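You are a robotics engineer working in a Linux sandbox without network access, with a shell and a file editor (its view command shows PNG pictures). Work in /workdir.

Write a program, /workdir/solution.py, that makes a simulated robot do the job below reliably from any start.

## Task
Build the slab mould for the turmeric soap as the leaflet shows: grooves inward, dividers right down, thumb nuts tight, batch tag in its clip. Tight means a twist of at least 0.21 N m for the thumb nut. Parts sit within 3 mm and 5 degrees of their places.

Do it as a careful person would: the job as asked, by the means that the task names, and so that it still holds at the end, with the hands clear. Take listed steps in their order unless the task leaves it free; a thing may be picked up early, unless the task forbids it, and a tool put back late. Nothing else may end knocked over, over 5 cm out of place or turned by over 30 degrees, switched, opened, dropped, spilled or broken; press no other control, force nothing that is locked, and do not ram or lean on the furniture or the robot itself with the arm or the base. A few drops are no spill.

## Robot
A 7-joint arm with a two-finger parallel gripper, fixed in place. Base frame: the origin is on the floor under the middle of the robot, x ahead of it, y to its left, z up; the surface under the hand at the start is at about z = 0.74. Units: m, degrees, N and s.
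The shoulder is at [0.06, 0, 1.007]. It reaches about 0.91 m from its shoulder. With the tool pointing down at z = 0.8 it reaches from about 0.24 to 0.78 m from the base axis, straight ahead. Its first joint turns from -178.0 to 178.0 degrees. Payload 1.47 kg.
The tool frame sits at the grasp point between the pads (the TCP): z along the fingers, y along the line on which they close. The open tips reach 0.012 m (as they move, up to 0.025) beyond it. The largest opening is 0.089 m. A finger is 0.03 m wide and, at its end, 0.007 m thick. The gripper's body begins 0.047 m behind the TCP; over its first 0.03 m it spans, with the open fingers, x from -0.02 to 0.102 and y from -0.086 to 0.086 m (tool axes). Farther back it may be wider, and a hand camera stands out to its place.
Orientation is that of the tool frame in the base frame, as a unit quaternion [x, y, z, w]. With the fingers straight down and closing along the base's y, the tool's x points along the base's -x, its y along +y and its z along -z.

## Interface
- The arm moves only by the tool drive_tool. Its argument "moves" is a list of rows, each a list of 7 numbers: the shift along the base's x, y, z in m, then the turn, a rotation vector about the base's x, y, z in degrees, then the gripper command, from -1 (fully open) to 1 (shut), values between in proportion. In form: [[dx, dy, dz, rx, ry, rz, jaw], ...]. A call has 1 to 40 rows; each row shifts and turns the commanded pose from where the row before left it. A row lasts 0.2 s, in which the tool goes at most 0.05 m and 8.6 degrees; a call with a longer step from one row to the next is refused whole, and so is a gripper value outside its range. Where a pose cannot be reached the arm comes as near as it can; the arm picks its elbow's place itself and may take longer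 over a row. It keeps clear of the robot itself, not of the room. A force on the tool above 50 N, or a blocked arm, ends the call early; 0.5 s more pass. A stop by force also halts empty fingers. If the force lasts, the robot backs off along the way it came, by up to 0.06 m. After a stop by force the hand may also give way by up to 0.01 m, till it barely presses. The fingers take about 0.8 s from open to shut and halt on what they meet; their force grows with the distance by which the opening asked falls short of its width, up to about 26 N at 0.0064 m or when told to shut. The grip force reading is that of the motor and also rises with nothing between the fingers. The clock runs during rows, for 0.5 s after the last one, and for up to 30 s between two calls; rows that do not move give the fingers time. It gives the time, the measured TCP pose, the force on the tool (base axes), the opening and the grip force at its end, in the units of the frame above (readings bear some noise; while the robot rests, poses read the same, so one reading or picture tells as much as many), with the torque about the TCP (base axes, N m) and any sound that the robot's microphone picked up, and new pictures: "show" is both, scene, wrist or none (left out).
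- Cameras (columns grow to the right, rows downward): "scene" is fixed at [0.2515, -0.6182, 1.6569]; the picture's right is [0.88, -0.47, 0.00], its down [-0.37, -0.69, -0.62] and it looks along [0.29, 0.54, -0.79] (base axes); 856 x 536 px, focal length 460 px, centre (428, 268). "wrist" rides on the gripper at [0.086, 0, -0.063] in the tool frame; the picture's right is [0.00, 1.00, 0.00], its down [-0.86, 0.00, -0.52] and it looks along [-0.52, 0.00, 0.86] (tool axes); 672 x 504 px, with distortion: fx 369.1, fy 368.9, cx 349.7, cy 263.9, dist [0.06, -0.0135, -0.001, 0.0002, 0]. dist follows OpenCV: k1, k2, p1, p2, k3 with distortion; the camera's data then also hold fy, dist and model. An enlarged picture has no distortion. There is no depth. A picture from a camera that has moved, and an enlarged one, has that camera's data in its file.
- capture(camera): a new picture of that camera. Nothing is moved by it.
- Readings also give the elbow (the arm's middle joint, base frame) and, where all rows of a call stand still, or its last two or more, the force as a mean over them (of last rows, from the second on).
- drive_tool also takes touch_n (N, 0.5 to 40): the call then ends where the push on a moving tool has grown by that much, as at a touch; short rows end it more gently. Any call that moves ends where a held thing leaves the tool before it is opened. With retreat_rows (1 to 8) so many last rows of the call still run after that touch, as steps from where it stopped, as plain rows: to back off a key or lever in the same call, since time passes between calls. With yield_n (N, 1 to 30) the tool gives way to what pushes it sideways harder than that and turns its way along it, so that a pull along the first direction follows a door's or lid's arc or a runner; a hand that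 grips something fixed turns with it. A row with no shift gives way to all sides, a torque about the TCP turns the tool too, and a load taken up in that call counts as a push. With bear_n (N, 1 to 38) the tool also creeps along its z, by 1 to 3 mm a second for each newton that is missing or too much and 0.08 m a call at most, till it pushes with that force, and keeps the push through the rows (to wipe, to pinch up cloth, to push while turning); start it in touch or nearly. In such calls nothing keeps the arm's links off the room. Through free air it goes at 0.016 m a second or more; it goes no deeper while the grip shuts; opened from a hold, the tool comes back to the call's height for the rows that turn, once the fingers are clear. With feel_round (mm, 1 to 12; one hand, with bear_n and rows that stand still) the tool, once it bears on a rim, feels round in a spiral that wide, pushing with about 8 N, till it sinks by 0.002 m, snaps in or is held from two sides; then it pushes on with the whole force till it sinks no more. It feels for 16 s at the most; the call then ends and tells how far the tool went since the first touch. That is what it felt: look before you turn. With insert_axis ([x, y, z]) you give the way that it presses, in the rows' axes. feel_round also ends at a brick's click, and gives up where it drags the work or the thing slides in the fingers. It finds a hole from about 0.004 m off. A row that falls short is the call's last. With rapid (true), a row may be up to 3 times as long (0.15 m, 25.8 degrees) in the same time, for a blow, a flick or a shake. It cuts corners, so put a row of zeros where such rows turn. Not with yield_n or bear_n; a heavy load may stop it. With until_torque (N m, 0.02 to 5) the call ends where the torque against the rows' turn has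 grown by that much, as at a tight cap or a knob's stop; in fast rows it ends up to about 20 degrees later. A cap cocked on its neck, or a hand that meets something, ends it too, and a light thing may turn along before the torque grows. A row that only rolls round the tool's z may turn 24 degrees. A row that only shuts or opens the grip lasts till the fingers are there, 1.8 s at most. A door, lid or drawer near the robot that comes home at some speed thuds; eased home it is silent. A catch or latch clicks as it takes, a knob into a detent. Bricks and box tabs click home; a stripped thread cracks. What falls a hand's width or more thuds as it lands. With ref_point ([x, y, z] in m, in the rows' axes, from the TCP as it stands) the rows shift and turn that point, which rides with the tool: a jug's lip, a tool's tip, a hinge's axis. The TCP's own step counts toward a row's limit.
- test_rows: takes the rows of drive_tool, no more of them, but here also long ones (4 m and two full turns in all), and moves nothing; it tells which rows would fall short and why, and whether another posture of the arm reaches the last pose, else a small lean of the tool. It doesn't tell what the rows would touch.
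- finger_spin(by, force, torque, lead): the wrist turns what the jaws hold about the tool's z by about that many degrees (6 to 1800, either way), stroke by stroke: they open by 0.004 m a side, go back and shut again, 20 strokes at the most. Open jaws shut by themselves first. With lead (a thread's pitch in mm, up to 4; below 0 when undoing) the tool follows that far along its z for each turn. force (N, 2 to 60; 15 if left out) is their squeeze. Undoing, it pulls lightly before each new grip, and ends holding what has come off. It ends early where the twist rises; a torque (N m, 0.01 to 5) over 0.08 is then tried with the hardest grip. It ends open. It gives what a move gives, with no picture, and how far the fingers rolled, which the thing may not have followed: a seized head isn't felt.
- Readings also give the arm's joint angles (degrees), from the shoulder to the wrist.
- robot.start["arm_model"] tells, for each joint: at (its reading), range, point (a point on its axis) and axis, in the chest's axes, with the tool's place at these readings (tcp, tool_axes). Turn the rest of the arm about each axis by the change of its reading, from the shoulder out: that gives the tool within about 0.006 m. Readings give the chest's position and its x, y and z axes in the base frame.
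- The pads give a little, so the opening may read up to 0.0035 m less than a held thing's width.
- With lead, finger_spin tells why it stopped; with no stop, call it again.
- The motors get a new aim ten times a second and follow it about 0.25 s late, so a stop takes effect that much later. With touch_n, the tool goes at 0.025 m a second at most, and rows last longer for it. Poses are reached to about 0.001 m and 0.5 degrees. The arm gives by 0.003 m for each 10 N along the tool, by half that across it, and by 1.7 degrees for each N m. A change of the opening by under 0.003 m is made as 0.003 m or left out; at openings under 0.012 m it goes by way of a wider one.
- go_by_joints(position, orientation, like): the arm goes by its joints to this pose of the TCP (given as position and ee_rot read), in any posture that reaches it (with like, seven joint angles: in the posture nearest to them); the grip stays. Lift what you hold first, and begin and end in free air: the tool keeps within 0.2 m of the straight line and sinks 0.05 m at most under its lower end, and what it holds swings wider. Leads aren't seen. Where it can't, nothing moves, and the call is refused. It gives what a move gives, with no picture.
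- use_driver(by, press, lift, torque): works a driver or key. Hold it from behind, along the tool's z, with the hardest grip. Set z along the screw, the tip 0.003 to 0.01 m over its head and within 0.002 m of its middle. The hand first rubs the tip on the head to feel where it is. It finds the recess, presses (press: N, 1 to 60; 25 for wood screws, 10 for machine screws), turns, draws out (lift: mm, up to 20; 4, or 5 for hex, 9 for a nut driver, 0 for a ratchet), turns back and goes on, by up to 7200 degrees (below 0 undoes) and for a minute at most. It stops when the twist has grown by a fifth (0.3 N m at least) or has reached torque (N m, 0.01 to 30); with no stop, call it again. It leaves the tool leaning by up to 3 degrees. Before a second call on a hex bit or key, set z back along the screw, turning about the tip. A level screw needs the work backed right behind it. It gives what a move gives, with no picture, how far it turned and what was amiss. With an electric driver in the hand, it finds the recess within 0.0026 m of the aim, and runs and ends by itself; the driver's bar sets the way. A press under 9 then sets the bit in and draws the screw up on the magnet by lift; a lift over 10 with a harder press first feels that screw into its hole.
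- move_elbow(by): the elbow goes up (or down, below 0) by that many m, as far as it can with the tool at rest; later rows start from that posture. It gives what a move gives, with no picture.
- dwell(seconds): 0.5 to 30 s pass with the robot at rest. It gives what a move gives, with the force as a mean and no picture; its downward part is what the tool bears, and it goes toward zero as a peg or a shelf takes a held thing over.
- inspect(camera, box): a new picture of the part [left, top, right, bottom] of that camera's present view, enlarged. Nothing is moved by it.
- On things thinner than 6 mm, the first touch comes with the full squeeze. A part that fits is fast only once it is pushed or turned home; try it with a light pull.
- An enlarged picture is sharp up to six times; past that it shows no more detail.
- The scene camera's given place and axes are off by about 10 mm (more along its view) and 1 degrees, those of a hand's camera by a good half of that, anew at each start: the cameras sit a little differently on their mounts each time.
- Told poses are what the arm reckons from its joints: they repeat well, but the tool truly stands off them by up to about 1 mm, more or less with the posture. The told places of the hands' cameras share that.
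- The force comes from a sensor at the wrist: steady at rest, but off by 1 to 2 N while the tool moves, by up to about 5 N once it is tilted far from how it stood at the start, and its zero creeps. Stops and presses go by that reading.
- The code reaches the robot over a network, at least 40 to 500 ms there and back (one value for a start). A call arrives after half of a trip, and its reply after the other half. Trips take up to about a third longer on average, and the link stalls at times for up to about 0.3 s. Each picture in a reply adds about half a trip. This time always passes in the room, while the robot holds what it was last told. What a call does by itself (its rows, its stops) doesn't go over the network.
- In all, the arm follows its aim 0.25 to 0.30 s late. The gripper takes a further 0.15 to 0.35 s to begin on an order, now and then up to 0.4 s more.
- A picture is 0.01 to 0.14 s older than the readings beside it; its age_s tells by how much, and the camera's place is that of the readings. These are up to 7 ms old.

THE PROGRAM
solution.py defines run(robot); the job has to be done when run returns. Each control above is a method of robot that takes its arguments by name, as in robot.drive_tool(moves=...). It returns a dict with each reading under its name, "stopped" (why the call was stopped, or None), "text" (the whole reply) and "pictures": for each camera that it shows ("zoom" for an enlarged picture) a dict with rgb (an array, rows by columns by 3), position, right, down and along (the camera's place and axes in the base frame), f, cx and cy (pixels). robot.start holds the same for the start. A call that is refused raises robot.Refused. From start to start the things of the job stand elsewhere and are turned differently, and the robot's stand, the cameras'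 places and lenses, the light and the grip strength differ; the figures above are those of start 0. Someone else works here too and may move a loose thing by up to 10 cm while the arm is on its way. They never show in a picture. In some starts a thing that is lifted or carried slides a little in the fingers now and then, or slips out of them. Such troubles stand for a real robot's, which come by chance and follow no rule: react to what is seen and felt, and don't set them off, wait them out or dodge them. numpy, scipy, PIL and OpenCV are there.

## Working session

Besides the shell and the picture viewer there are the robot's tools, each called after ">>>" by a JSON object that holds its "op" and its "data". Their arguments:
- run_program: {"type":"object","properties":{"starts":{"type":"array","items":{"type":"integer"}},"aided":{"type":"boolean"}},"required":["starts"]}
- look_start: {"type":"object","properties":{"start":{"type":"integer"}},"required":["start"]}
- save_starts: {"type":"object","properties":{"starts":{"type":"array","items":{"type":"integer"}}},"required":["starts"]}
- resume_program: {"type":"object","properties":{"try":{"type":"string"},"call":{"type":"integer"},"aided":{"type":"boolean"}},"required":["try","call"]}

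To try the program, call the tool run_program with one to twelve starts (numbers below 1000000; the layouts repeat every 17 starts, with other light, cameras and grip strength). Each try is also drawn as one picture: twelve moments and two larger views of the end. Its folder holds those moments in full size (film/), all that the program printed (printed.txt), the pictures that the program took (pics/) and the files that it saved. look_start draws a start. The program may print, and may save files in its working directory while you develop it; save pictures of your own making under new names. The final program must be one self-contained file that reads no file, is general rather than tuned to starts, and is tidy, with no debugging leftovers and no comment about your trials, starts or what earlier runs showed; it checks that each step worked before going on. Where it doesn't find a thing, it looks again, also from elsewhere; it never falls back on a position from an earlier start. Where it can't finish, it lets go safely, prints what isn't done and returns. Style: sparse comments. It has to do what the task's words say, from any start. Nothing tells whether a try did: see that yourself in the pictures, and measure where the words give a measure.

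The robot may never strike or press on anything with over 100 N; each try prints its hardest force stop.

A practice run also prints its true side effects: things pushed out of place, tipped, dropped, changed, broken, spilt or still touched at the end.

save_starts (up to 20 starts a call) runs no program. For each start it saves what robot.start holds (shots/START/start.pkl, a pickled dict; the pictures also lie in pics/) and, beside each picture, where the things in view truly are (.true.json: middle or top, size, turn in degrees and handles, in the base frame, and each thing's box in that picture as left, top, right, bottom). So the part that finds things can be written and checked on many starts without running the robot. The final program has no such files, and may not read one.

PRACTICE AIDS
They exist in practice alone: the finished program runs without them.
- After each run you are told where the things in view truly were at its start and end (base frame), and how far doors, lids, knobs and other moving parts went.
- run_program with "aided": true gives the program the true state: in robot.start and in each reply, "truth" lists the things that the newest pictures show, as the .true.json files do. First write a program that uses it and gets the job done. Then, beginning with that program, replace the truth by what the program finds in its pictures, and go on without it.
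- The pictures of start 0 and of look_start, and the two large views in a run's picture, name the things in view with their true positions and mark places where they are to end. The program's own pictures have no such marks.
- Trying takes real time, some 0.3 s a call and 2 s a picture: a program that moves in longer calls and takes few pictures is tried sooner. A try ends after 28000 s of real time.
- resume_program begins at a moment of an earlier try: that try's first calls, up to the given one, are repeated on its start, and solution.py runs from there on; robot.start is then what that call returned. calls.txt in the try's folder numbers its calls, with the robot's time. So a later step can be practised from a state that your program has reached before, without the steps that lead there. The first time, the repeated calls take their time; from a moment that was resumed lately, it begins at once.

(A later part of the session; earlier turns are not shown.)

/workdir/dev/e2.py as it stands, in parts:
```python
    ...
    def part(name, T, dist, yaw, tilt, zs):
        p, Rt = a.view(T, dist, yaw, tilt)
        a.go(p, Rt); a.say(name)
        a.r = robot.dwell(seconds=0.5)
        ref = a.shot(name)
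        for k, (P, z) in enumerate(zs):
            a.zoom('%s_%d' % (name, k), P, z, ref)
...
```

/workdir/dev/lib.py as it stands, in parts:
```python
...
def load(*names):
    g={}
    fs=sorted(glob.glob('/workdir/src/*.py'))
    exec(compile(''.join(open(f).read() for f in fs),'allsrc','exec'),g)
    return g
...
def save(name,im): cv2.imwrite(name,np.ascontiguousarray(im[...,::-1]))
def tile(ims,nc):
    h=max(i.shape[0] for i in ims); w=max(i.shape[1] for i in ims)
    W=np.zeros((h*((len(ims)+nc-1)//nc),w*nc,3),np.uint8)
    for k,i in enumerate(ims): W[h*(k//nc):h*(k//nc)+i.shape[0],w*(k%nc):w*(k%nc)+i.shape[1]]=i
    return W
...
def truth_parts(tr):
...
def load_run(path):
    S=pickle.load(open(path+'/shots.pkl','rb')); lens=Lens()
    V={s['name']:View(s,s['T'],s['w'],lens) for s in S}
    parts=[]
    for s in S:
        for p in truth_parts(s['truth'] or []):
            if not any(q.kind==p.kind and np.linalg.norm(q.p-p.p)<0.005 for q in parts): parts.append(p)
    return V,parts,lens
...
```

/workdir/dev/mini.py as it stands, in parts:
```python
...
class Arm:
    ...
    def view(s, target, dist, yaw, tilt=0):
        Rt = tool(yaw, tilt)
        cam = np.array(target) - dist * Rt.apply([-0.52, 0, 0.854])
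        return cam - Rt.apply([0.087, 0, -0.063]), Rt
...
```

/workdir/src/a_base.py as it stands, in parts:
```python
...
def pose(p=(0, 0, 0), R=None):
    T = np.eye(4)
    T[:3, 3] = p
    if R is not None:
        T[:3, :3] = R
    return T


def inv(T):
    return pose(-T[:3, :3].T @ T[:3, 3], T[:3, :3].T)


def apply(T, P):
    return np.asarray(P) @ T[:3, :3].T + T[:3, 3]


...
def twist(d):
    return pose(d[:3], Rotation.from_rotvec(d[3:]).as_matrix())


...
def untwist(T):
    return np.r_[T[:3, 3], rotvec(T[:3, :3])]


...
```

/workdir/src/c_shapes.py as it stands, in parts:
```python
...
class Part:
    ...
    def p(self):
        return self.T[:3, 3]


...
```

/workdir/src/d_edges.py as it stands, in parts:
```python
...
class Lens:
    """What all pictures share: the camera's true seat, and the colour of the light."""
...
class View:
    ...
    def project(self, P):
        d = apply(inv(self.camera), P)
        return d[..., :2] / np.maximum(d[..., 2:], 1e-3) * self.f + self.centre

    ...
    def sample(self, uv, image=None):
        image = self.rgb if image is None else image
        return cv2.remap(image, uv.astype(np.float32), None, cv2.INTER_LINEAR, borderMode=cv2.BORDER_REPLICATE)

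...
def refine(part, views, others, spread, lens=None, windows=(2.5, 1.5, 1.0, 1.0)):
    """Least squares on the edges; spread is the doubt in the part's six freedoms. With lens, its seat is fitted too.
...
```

```bash
cd /workdir && head -90 runs/008_start1/log.txt | cut -c1-230
```

```text
cal (np.float64(0.97165991902834), 494) seat [ 5.44  4.62 -5.34  0.23 -0.58  0.85] base [-0.47 -0.21  0.11  0.04  0.06 -0.88] 16
long wall [484. 507. 773.] call <function Robot.__getattr__.<locals>.call at 0x7f3d7cb9fec0>
 plan place 0 pitch 0 cost 1.28
 pre [  1. 192.] [-0.17 -0.11 -0.77  0.    0.   -1.05]
  down      t=33 err [ 0.24  0.07 -0.43 -0.12  0.22  0.21] F [-0.1  0.3 -0.1] M [-0.03 -0.01  0.  ] w 30.8 
  gripped   t=35 err [ 0.24  0.17 -0.33 -0.01  0.23  0.21] F [ 0.2  0.6 -0.2] M [-0.02 -0.03  0.03] w 18.1 
  lifted    t=36 err [ 0.24  0.27 -0.73 -0.13  0.34  0.21] F [ 0.2  0.1 -2.2] M [ 0.    0.02 -0.01] w 18.1 
  hover     t=40 err [ 0.13  0.03 -1.05 -0.06 -0.12  0.23] F [ 0.  0. -2.] M [-0.01  0.    0.  ] w 18.1 
 in hand [ 0.7 71. ] [ 0.78  0.56  0.83 -0.01 -0.02 -0.2 ]
 base [ 1. 40.] [ 1.02 -0.08  0.24  0.    0.   -0.  ]
  settled   t=42 err [ 0.28  0.07 -0.86 -0.09 -0.11  0.04] F [ 0.2  0.3 -2.1] M [-0.03  0.02  0.  ] w 18.1 
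  insert    t=46 err [ 0.98  0.17 -0.06 -0.17 -0.03  0.04] F [ 0.2 -0.1 -0.8] M [ 0.18 -0.03  0.06] w 18.1 stopped in row 16: the force on the tool changed by as much as was asked; the commanded pose now lies on the row's line, as
   left -1.1
  open      t=48 err [ 0.88  0.17 -0.06 -0.09 -0.11  0.04] F [ 0.1  0.1 -0.3] M [-0.01  0.01  0.  ] w 28.4 
 after [  1. 185.] [-0.62  0.33 -0.75 -0.    0.   -0.28]
   truth [-1.23  0.69 -0.29 -0.04 -0.06  0.88]
long wall [479. 557. 773.] call <function Robot.__getattr__.<locals>.call at 0x7f3d7cb9fec0>
 plan place 1 pitch 10 cost 2.48
 pre [  0.99 181.  ] [-0.39  0.02 -0.88  0.    0.   -1.04]
  down      t=58 err [ 0.08 -0.06 -0.45 -0.24  0.11  0.31] F [ 0.1  0.3 -0.1] M [-0.04  0.01 -0.01] w 31.6 
  gripped   t=59 err [ 0.08 -0.06 -0.15 -0.24  0.11  0.31] F [0.2 0.2 0.1] M [-0.03 -0.02  0.01] w 18.1 
  lifted    t=61 err [-0.22 -0.36  0.15 -0.24  0.11  0.31] F [-0.4  0.2 -2.4] M [-0.02 -0.06 -0.02] w 18.1 
  hover     t=65 err [-0.18  0.9   0.37  0.04 -0.02  0.16] F [ 0.   0.3 -2.2] M [-0.04 -0.01 -0.01] w 18.1 
 in hand [ 0.96 67.  ] [ 0.75 -0.06  0.17 -0.   -0.14 -0.27]
 base [ 1. 66.] [-2.44  0.88 -0.51  0.    0.   -0.02]
    long wall [  0.98 128.  ] [-2.53  0.78 -0.4   0.   -0.    0.05]
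  settled   t=70 err [-0.4   0.21 -0.3   0.17  0.18  0.1 ] F [-0.2  0.3 -1.8] M [-0.03 -0.03  0.  ] w 18.1 
  insert    t=72 err [-0.1   0.41 -0.21  0.    0.21  0.43] F [-0.6  0.4 -1.2] M [-0.11  0.    0.1 ] w 18.1 stopped in row 4: the force on the tool changed by as much as was asked; the commanded pose now lies on the row's line, as 
   left 70.8
  felt      t=79 err [0. 0. 0. 0. 0. 0.] F [ 0.5  0.4 -0.4] M [0.02 0.03 0.01] w 18.1 stopped in row 3: it sank and bears again, or is held from two sides; the commanded pose is now the measured one
time_s: 79.2
position: [0.5985, 0.1034, 0.8051]
ee_rot: [-0.702, 0.707, -0.065, -0.057]
wrist_force: [0.5, 0.4, -0.4]
mean force: [-1.08, 0.33, 0.01]
ft_torque: [0.02, 0.03, 0.01]
gripper_width: 0.0181
grip_force: 21.6
joint angles: [24.7, 28.5, -11.8, 107.5, -5.7, 46.5, 108.6]
elbow: [0.2319, 0.067
  insert    t=80 err [ 0.1   0.    2.85 -0.08  0.08 -0.01] F [-1.5  0.1  3.7] M [-0.06  0.14  0.02] w 18.1 
   left -1.1
  open      t=83 err [0.   0.   2.95 0.   0.   0.  ] F [0.1 0.  0.1] M [0.01 0.02 0.  ] w 28.4 
 after [  0.98 165.  ] [-0.25  0.65 -0.8   0.    0.   -0.19]
   truth [-0.46  0.98  0.11  0.04  0.06  0.91]
short wall [ 544. -294.  773.] call <function Robot.__getattr__.<locals>.call at 0x7f3d7cecf240>
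 plan place 0 pitch 0 cost 0.42
 pre [  0.91 102.  ] [ 0.34  0.03 -0.28  0.    0.   -0.97]
  down      t=92 err [-0.44  0.61  0.18  0.24  0.1   0.06] F [ 0.   0.2 -0.1] M [-0.02 -0.01  0.  ] w 24.4 
  gripped   t=94 err [-0.54  0.31  0.18  0.24  0.1   0.06] F [-0.1 -0.4 -0.2] M [-0.05  0.    0.03] w 12.0 
  lifted    t=95 err [ 0.06  0.61 -0.02  0.24  0.21  0.06] F [-0.1  0.1 -1. ] M [ 0.   -0.02  0.  ] w 12.0 
  hover     t=99 err [-0.77  0.27 -0.01  0.4   0.15 -0.01] F [ 0.1  0.2 -0.8] M [-0.02  0.01  0.  ] w 12.0 
 in hand [ 0.45 56.  ] [ 0.63 -0.16 -0.28  0.01 -0.07 -0.07]
 base [ 1. 23.] [-0.    0.72 -0.17 -0.   -0.   -0.03]
    long wall [ 0.86 66.  ] [-0.96 -0.91 -0.12 -0.    0.   -0.01]
    long wall [  0.96 144.  ] [ 0.79  0.19 -0.34 -0.   -0.   -0.07]
  settled   t=104 err [-0.27  0.52  0.11  0.24  0.12 -0.21] F [ 0.   0.5 -0.8] M [-0.07  0.    0.  ] w 12.0 
  insert    t=108 err [-0.37  0.12  0.05 -0.11 -0.11  0.24] F [-0.2 -0.6  0.1] M [-0.04 -0.08  0.02] w 12.0 stopped in row 12: the force on the tool changed by as much as was asked; the commanded pose now lies on the row's line, a
   left -0.1
  open      t=109 err [-0.37  0.12  0.05  0.   -0.11  0.24] F [ 0.   0.2 -0.1] M [-0.02  0.    0.  ] w 22.4 
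 after [  0.9 101. ] [-0.25  0.02 -0.15 -0.   -0.   -0.12]
   truth [-1.46  0.13  0.46 -0.06  0.04  0.93]
short wall [ 538. -340.  773.] call <function Robot.__getattr__.<locals>.call at 0x7f3d7cecf240>
 plan place 1 pitch 0 cost 2.66
 pre [  0.76 106.  ] [ 0.07  0.4  -0.19  0.    0.   -0.98]
  down      t=121 err [-0.22  0.91 -0.31  0.13  0.22 -0.05] F [ 0.2  0.3 -0.2] M [-0.03  0.03  0.01] w 25.2 
  gripped   t=123 err [-0.22  0.61 -0.11  0.01  0.11  0.07] F [-0.3 -1.2  0.1] M [-0.08  0.03  0.08] w 12.0 
  lifted    t=125 err [ 0.28  1.11 -0.21  0.13  0.22 -0.05] F [-0.1  0.3 -1. ] M [-0.04 -0.01 -0.01] w 12.0 
  hover     t=132 err [ 0.04  0.61 -0.59  0.17  0.15 -0.21] F [ 0.2  0.4 -0.6] M [-0.04  0.03 -0.01] w 12.0 
 in hand [ 0.71 58.  ] [ 0.15  0.31  0.1  -0.02 -0.08 -0.13]
 base [ 0.57 23.  ] [ 0.   -0.17  0.04 -0.   -0.    0.  ]
    short wall [0. 0.] [0. 0. 0. 0. 0. 0.]
    long wall [ 0.16 70.  ] [ 0.5  -0.37  0.04  0.    0.   -0.01]
    long wall [  1. 142.] [ 0.13 -2.93  0.41 -0.   -0.   -0.05]
  settled   t=137 err [-0.06  0.87 -0.54  0.29  0.02 -0.11] F [-0.1  0.2 -0.9] M [-0.03 -0.02  0.  ] w 12.0 
  insert    t=138 err [-0.46  0.07 -0.2   0.17  0.25 -0.22] F [-0.3 -0.4 -0.6] M [-0.07  0.06  0.06] w 12.0 stopped in row 3: the force on the tool changed by as much as was asked; the commanded pose now lies on the row's line, as
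   left 47.8
  felt      t=144 err [0. 0. 0. 0. 0. 0.] F [-0.2  0.1  0. ] M [-0.04 -0.01 -0.02] w 12.0 stopped in row 3: it sank and bears again, or is held from two sides; the commanded pose is now the measured one
time_s: 144.2
position: [0.5123, 0.2167, 0.8056]
ee_rot: [1.0, -0.009, 0.001, -0.002]
wrist_force: [-0.2, 0.1, 0.0]
mean force: [-0.79, -0.5, 1.65]
ft_torque: [-0.04, -0.01, -0.02]
gripper_width: 0.012
grip_force: 22.2
joint angles: [20.7, 19.3, 5.0, 121.0, -2.4, 39.5, 28.3]
elbow: [0.195, 0.056, 1.
  insert    t=145 err [0.   0.1  2.96 0.   0.   0.  ] F [-3.1 -1.4  6.2] M [-0.1   0.13  0.05] w 12.0 
   left -1.0
```

View /workdir/runs/008_start1/film.png

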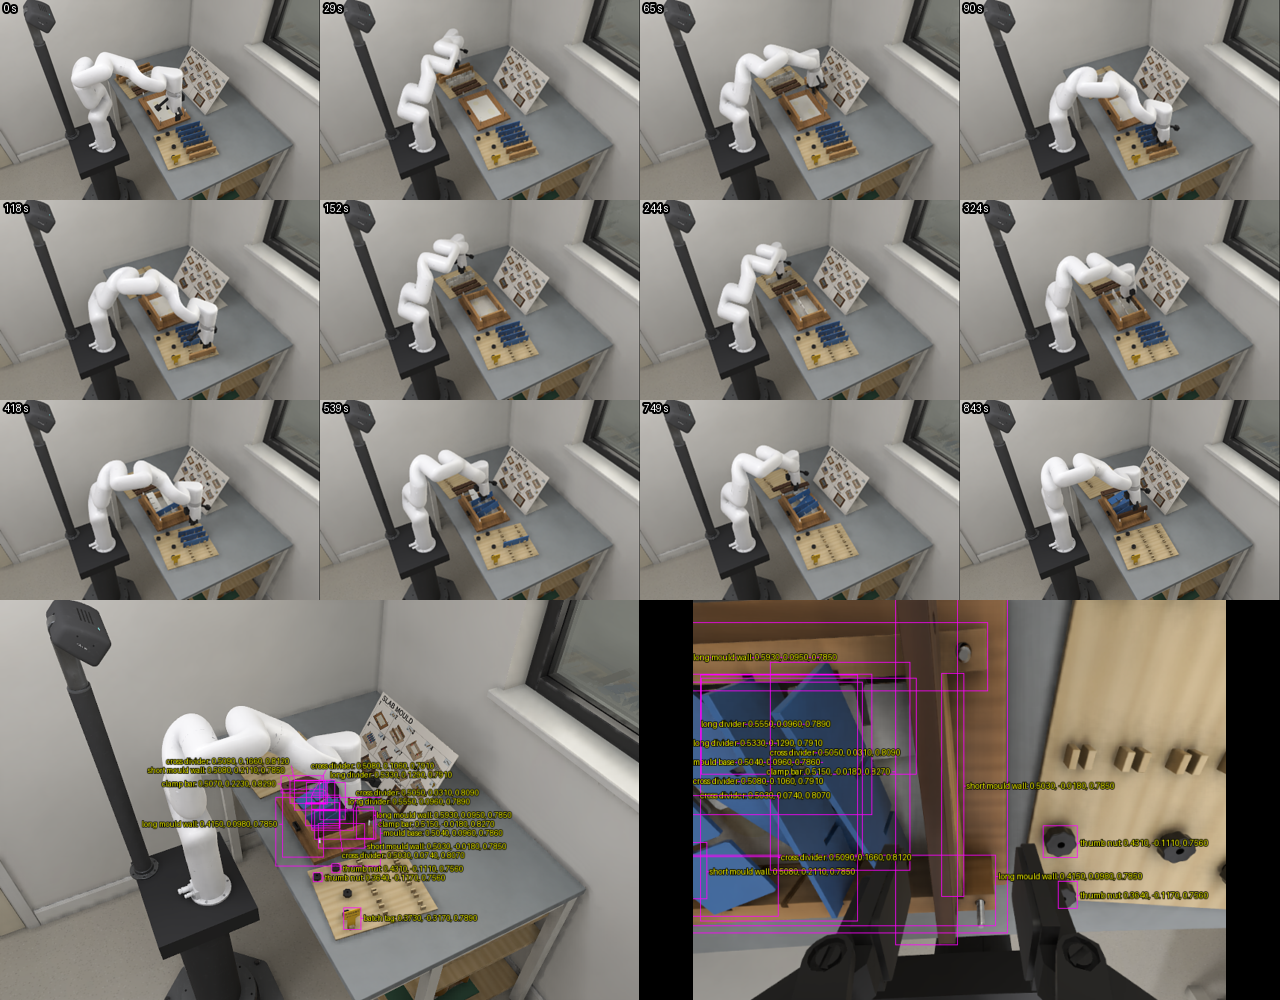

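```bash
cd /workdir && grep -v "^time_s\|^position\|^ee_rot\|^wrist_f\|^mean f\|^ft_t\|^grip\|^joint\|^elbow" runs/008_start1/log.txt | sed -n 72,125p | cut -c1-150; python - <<'EOF'
import sys; sys.path.insert(0,'dev')
from lib import *
S=pickle.load(open('runs/008_start1/shots.pkl','rb'))
print([(i,s['name']) for i,s in enumerate(S)][:34])
idx=[i for i,s in enumerate(S) if s['name'].startswith('hover')]
save('/tmp/m.png',tile([S[i]['rgb'] for i in (idx[0],idx[2],idx[4],idx[4]+1)],2))
EOF
```

```text
 after [  1. 112.] [ 1.59  0.78 -0.39  0.   -0.   -0.69]
   truth [ 1.99  0.85  0.17  0.06 -0.04 -0.07]
long divider [492. 425. 773.] call <function Robot.__getattr__.<locals>.call at 0x7f3d7cba4b80>
 plan place 1 pitch 0 cost 1.32
 pre [  0.85 149.  ] [ 1.62  0.44  0.01  0.    0.   -1.  ]
  down      t=156 err [-0.27 -0.01 -0.21 -0.    0.11 -0.07] F [ 0.   0.4 -0.1] M [-0.05 -0.01  0.  ] w 16.0 
  gripped   t=157 err [-0.27 -0.11 -0.11 -0.    0.11  0.05] F [ 0.1  0.  -0.1] M [-0.06 -0.07  0.03] w 4.1 
  lifted    t=159 err [ 0.33  0.19 -0.21 -0.    0.11 -0.18] F [ 0.3  0.3 -0.8] M [-0.03  0.04  0.  ] w 4.1 
  hover     t=163 err [-0.64  0.65 -0.99 -0.06  0.04 -0.04] F [-0.3  0.1 -0.6] M [ 0.   -0.05 -0.01] w 4.1 
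 in hand [ 0.55 67.  ] [-3.28 -0.23  0.11  0.01  0.   -0.07]
 base [ 0.83 69.  ] [ 0.69 -1.2  -0.02 -0.    0.    0.  ]
    short wall [ 0.62 55.  ] [-0.8  -1.29  0.15 -0.    0.   -0.03]
    long wall [  0.56 227.  ] [-0.15  0.67 -0.51  0.   -0.   -0.09]
    long wall [  0.8 204. ] [ 0.68  1.68  0.09 -0.   -0.    0.13]
    short wall [0. 0.] [0. 0. 0. 0. 0. 0.]
  settled   t=165 err [-0.14  0.04 -0.56 -0.07  0.05 -0.11] F [ 0.1  0.3 -0.6] M [-0.04  0.01 -0.01] w 4.1 
  insert    t=167 err [-0.04 -2.56  0.19  0.26  0.04 -0.27] F [-0.1 -2.6  1.4] M [ 0.05 -0.02  0.05] w 4.1 stopped in row 7: the force on the tool cha
   left 29.4
  felt      t=175 err [0. 0. 0. 0. 0. 0.] F [ 0.9 -0.2  0. ] M [ 0.01 -0.04  0.14] w 4.1 stopped in row 3: it sank and bears again, or is held from tw
  insert    t=176 err [ 0.2   0.1   0.17  0.16 -0.    0.25] F [0.2 0.3 0.5] M [0.02 0.01 0.05] w 4.1 stopped in row 2: the force on the tool changed b
   left 28.7
  felt      t=194 err [0. 0. 0. 0. 0. 0.] F [-2.   0.7  7.2] M [0.17 0.08 0.08] w 4.1 
  insert    t=195 err [-0.8 -0.1 -0.1  0.   0.   0. ] F [-0.1  0.5  0.4] M [-0.05  0.    0.  ] w 4.1 stopped in row 2: the force on the tool changed b
   left 25.7
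  felt      t=212 err [0. 0. 0. 0. 0. 0.] F [ 0.8 -0.6  6. ] M [-0.04 -0.05  0.14] w 4.1 
  insert    t=213 err [-1.4   0.   -0.1  -0.08 -0.08 -0.  ] F [0.  0.3 0.3] M [0.06 0.02 0.01] w 4.1 stopped in row 3: the force on the tool changed b
   left 25.0
  felt      t=231 err [0. 0. 0. 0. 0. 0.] F [ 0.4 -2.6  7.9] M [ 0.11 -0.07  0.11] w 4.1 
  open      t=233 err [-0.1  -0.1   0.    0.08 -0.08  0.  ] F [-0.1  0.2 -0.5] M [-0.01 -0.03 -0.01] w 14.8 
 after [  0.23 154.  ] [ 1.03  0.26 -0.24  0.    0.    0.37]
long divider [489. 463. 773.] call <function Robot.__getattr__.<locals>.call at 0x7f3d7cba7060>
 plan place 0 pitch 0 cost 1.34
 pre [  0.88 151.  ] [ 0.65  0.25  0.05  0.    0.   -1.03]
  down      t=242 err [-2.62  1.08 -6.35  0.23  0.01  0.76] F [-0.1  0.4 -0.3] M [-0.05 -0.03  0.01] w 14.8 
  gripped   t=244 err [-2.62  0.88 -6.55  0.23  0.01  0.76] F [ 0.   0.1 -0.1] M [-0.04 -0.03 -0.02] w 4.1 
  lifted    t=246 err [-2.62  1.18 -6.35  0.23  0.01  0.76] F [ 0.1  0.1 -0.8] M [-0.01  0.02 -0.01] w 4.1 
  hover     t=250 err [-2.82  0.9  -6.3  -0.14  0.45  0.77] F [ 0.   0.2 -0.7] M [-0.01  0.    0.  ] w 4.1 
 in hand [ 0.55 66.  ] [-2.1  -0.42  0.04  0.02 -0.   -0.02]
 base [ 0.62 64.  ] [ 0.03 -0.43 -0.14 -0.   -0.    0.04]
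    short wall [0.78 9.  ] [-0.   -0.63  0.18 -0.    0.    0.  ]
    long wall [  0.53 215.  ] [ 0.05  0.55 -0.65 -0.    0.    0.16]
    long wall [  0.9 191. ] [ 1.35 -0.68 -0.28 -0.   -0.    0.21]
    short wall [0. 0.] [0. 0. 0. 0. 0. 0.]
  settled   t=255 err [-2.99  1.52 -6.01 -0.33  0.32  0.82] F [ 0.   0.2 -0.8] M [-0.01  0.   -0.01] w 4.1 
  insert    t=258 err [-2.29  1.62  0.04  0.4  -0.09  0.83] F [0.5 0.3 0. ] M [-0.04 -0.01  0.05] w 4.1 stopped in row 10: the force on the tool chang
   left 17.9
  felt      t=276 err [0. 0. 0. 0. 0. 0.] F [-0.5  0.2  7.6] M [-0.18 -0.02 -0.04] w 4.1 
  insert    t=277 err [-0.5 -0.1 -0.1  0.   0.   0. ] F [-0.2  0.   0.6] M [-0.04 -0.02  0.  ] w 4.1 stopped in row 3: the force on the tool changed b
   left 16.6
  felt      t=294 err [0. 0. 0. 0. 0. 0.] F [ 0.9 -0.5  7.2] M [-0.15 -0.03 -0.1 ] w 4.1 
  insert    t=295 err [ 0.3   0.1  -0.1  -0.16  0.16 -0.32] F [-0.5  0.4  0.2] M [ 0.07 -0.02  0.02] w 4.1 stopped in row 2: the force on the tool cha
   left 15.6
  felt      t=305 err [0. 0. 0. 0. 0. 0.] F [2.3 4.4 4.4] M [-0.01 -0.04  0.16] w 4.1 
  insert    t=306 err [-0.4   0.    0.    0.08 -0.08  0.  ] F [-0.9  0.9  0.4] M [ 0.04 -0.03 -0.02] w 4.1 stopped in row 3: the force on the tool cha
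[(0, 'cal'), (1, 'cal'), (2, 'cal'), (3, 'cal'), (4, 'pre long wall'), (5, 'hover long wall'), (6, 'after long wall'), (7, 'pre long wall'), (8, 'hover long wall'), (9, 'stuck'), (10, 'after long wall'), (11, 'pre short wall'), (12, 'hover short wall'), (13, 'after short wall'), (14, 'pre short wall'), (15, 'hover short wall'), (16, 'stuck'), (17, 'after short wall'), (18, 'pre long divider'), (19, 'hover long divider'), (20, 'stuck'), (21, 'after long divider'), (22, 'pre long divider'), (23, 'hover long divider'), (24, 'stuck'), (25, 'after long divider'), (26, 'pre cross divider'), (27, 'hover cross divider'), (28, 'stuck'), (29, 'after cross divider'), (30, 'pre cross divider'), (31, 'hover cross divider'), (32, 'stuck'), (33, 'after cross divider')]
```

View /tmp/m.png

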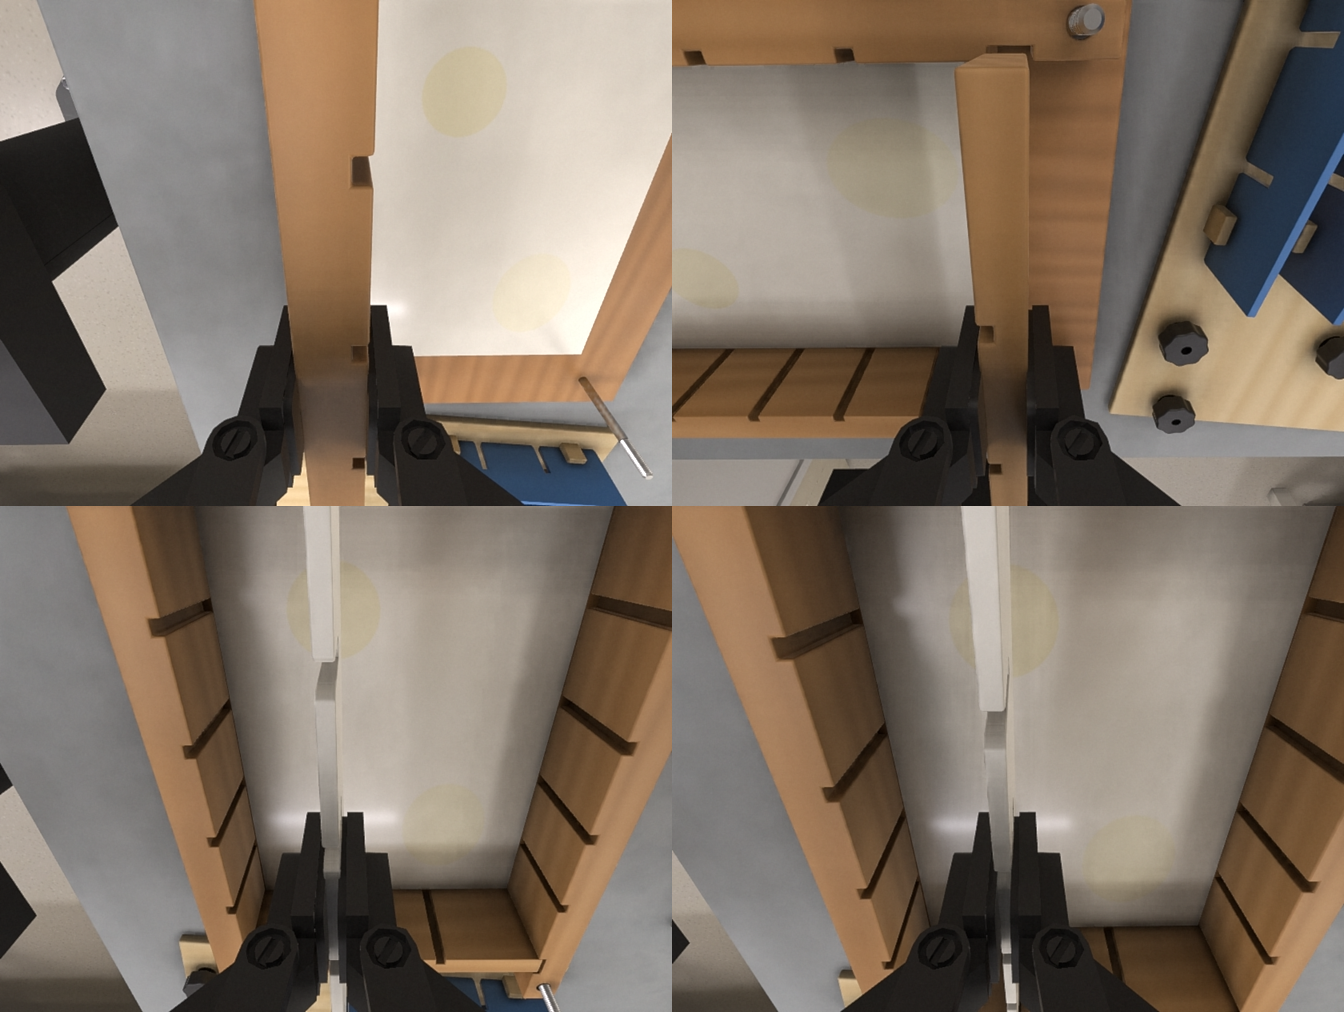

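```bash
cd /workdir && python - <<'EOF'
import sys; sys.path.insert(0,'dev')
from lib import *
for r in ('003','004'):
    S=pickle.load(open('runs/%s_start6/shots.pkl'%r,'rb')); print(r,[(s['name'],round(s['f'])) for s in S])
S=pickle.load(open('runs/008_start1/shots.pkl','rb'))
def crop(i,x,y,w=110,h=110,k=4): return cv2.resize(S[i]['rgb'][y:y+h,x:x+w],None,fx=k,fy=k,interpolation=cv2.INTER_CUBIC)
save('/tmp/m.png',tile([crop(5,310,110),crop(12,270,20),crop(12,120,5),crop(19,270,120),crop(19,120,70),crop(19,380,390)],3))
EOF
```

```text
003 [('b0', 379), ('b0_s0', 1133), ('b0_s1', 1135), ('b0_s2', 1126), ('b0_s3', 1122), ('b1', 379), ('b2', 379), ('b2_s0', 1124), ('b2_s1', 1126), ('b2_s2', 1126), ('b2_s3', 1124), ('b2_clip', 2220), ('b3', 379), ('b4', 379), ('b5', 379), ('b5_s0', 1132), ('b5_s1', 1128), ('b5_s2', 1132), ('b5_s3', 1130), ('b5_clip', 2225), ('b6', 379), ('lw', 379), ('lw_0', 1118), ('lw_1', 1124), ('lw_2', 1128), ('lw_3', 1116), ('lw_4', 1114), ('lw_5', 1114), ('lw_6', 1118), ('lws', 379), ('lws_0', 930), ('lws_1', 930), ('lwe', 379), ('lwe_0', 944), ('cd', 379), ('cd_0', 1117), ('cd_1', 1118), ('cd_2', 746), ('cds', 379), ('cds_0', 674), ('cds_1', 930), ('cdt', 379), ('cdt_0', 678), ('cdt_1', 940), ('cdt_2', 2223), ('nut', 379), ('nut_0', 2236), ('nut_1', 1119)]
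004 [('c0', 379), ('c1', 379), ('c2', 379), ('c3', 379), ('c4', 379), ('c5', 379), ('c6', 379), ('jaw0', 379), ('jaw1', 379), ('jaw2', 379), ('jaw3', 379), ('jaw4', 379), ('jaw5', 379), ('jaw6', 379), ('jaw7', 379), ('touch', 379)]
```

View /tmp/m.png

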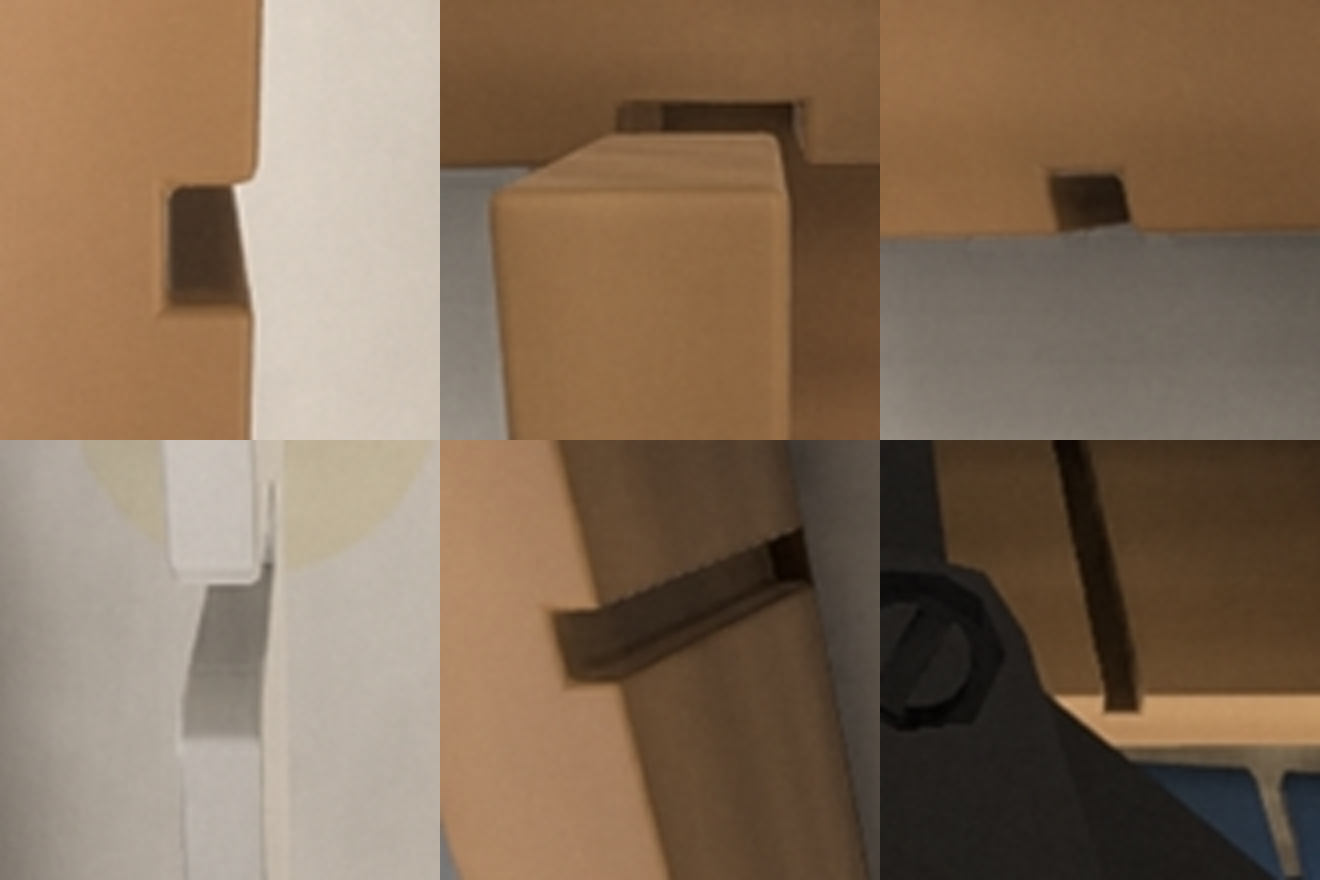

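```bash
cd /workdir && cat > dev/t5.py <<'EOF'
from lib import *
import cal0
S=cal0.S; lens=Lens(); lens.seat=twist(cal0.H)
D=pickle.load(open('dev/layouts.pkl','rb')); parts=truth_parts(D[6])
def V(n):
    s=S[n]; return View(s,pose(s['tcp'],Rotation.from_quat(s['q']).as_matrix()),0.0887,lens)
def face(part,view,y,k=5,pad=6):
    h=part.shape.half*1e3; xs=np.arange(-h[0]-pad,h[0]+pad,1/k); zs=np.arange(h[2]+pad,-h[2]-pad,-1/k)
    X,Z=np.meshgrid(xs,zs); P=apply(part.T,np.stack([X,X*0+y,Z],-1)*1e-3)
    return np.clip(view.sample(view.project(P)),0,255).astype(np.uint8)
cd=max([p for p in parts if p.kind=='cross divider'],key=lambda p:p.p[1])
vs=[V(n) for n in ('cd','cds','cdt')]
print(refine(cd,vs,parts,[.003,.003,.001,0,0,.02],None,(4,3,2,1,1)), untwist(inv(cd.true)@cd.T)*1e3)
ld=min([p for p in parts if p.kind=='long divider'],key=lambda p:p.p[1])
Vs,ps,ln=load_run('runs/007_start19'); ln.seat=twist(np.array([-3.93,4.24,-11.93,.8*17.5,-.34*17.5,-.63*17.5])*1e-3)
ld=min([p for p in ps if p.kind=='long divider'],key=lambda p:p.p[1])
print(refine(ld,[Vs[n] for n in ('c1','l1','l2')],ps,[.003,.003,.001,0,0,.02],None,(4,3,2,1,1)))
save('/tmp/m.png',tile([face(cd,V('cds_0'),2,7),face(ld,Vs['c1'],-2,5.3)],1))
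EOF
python dev/t5.py
```

```text
(np.float64(0.9573560767590619), 469) [ 0.2   0.04 -0.21  0.    0.   -1.1 ]
(np.float64(0.9408194233687405), 659)
```

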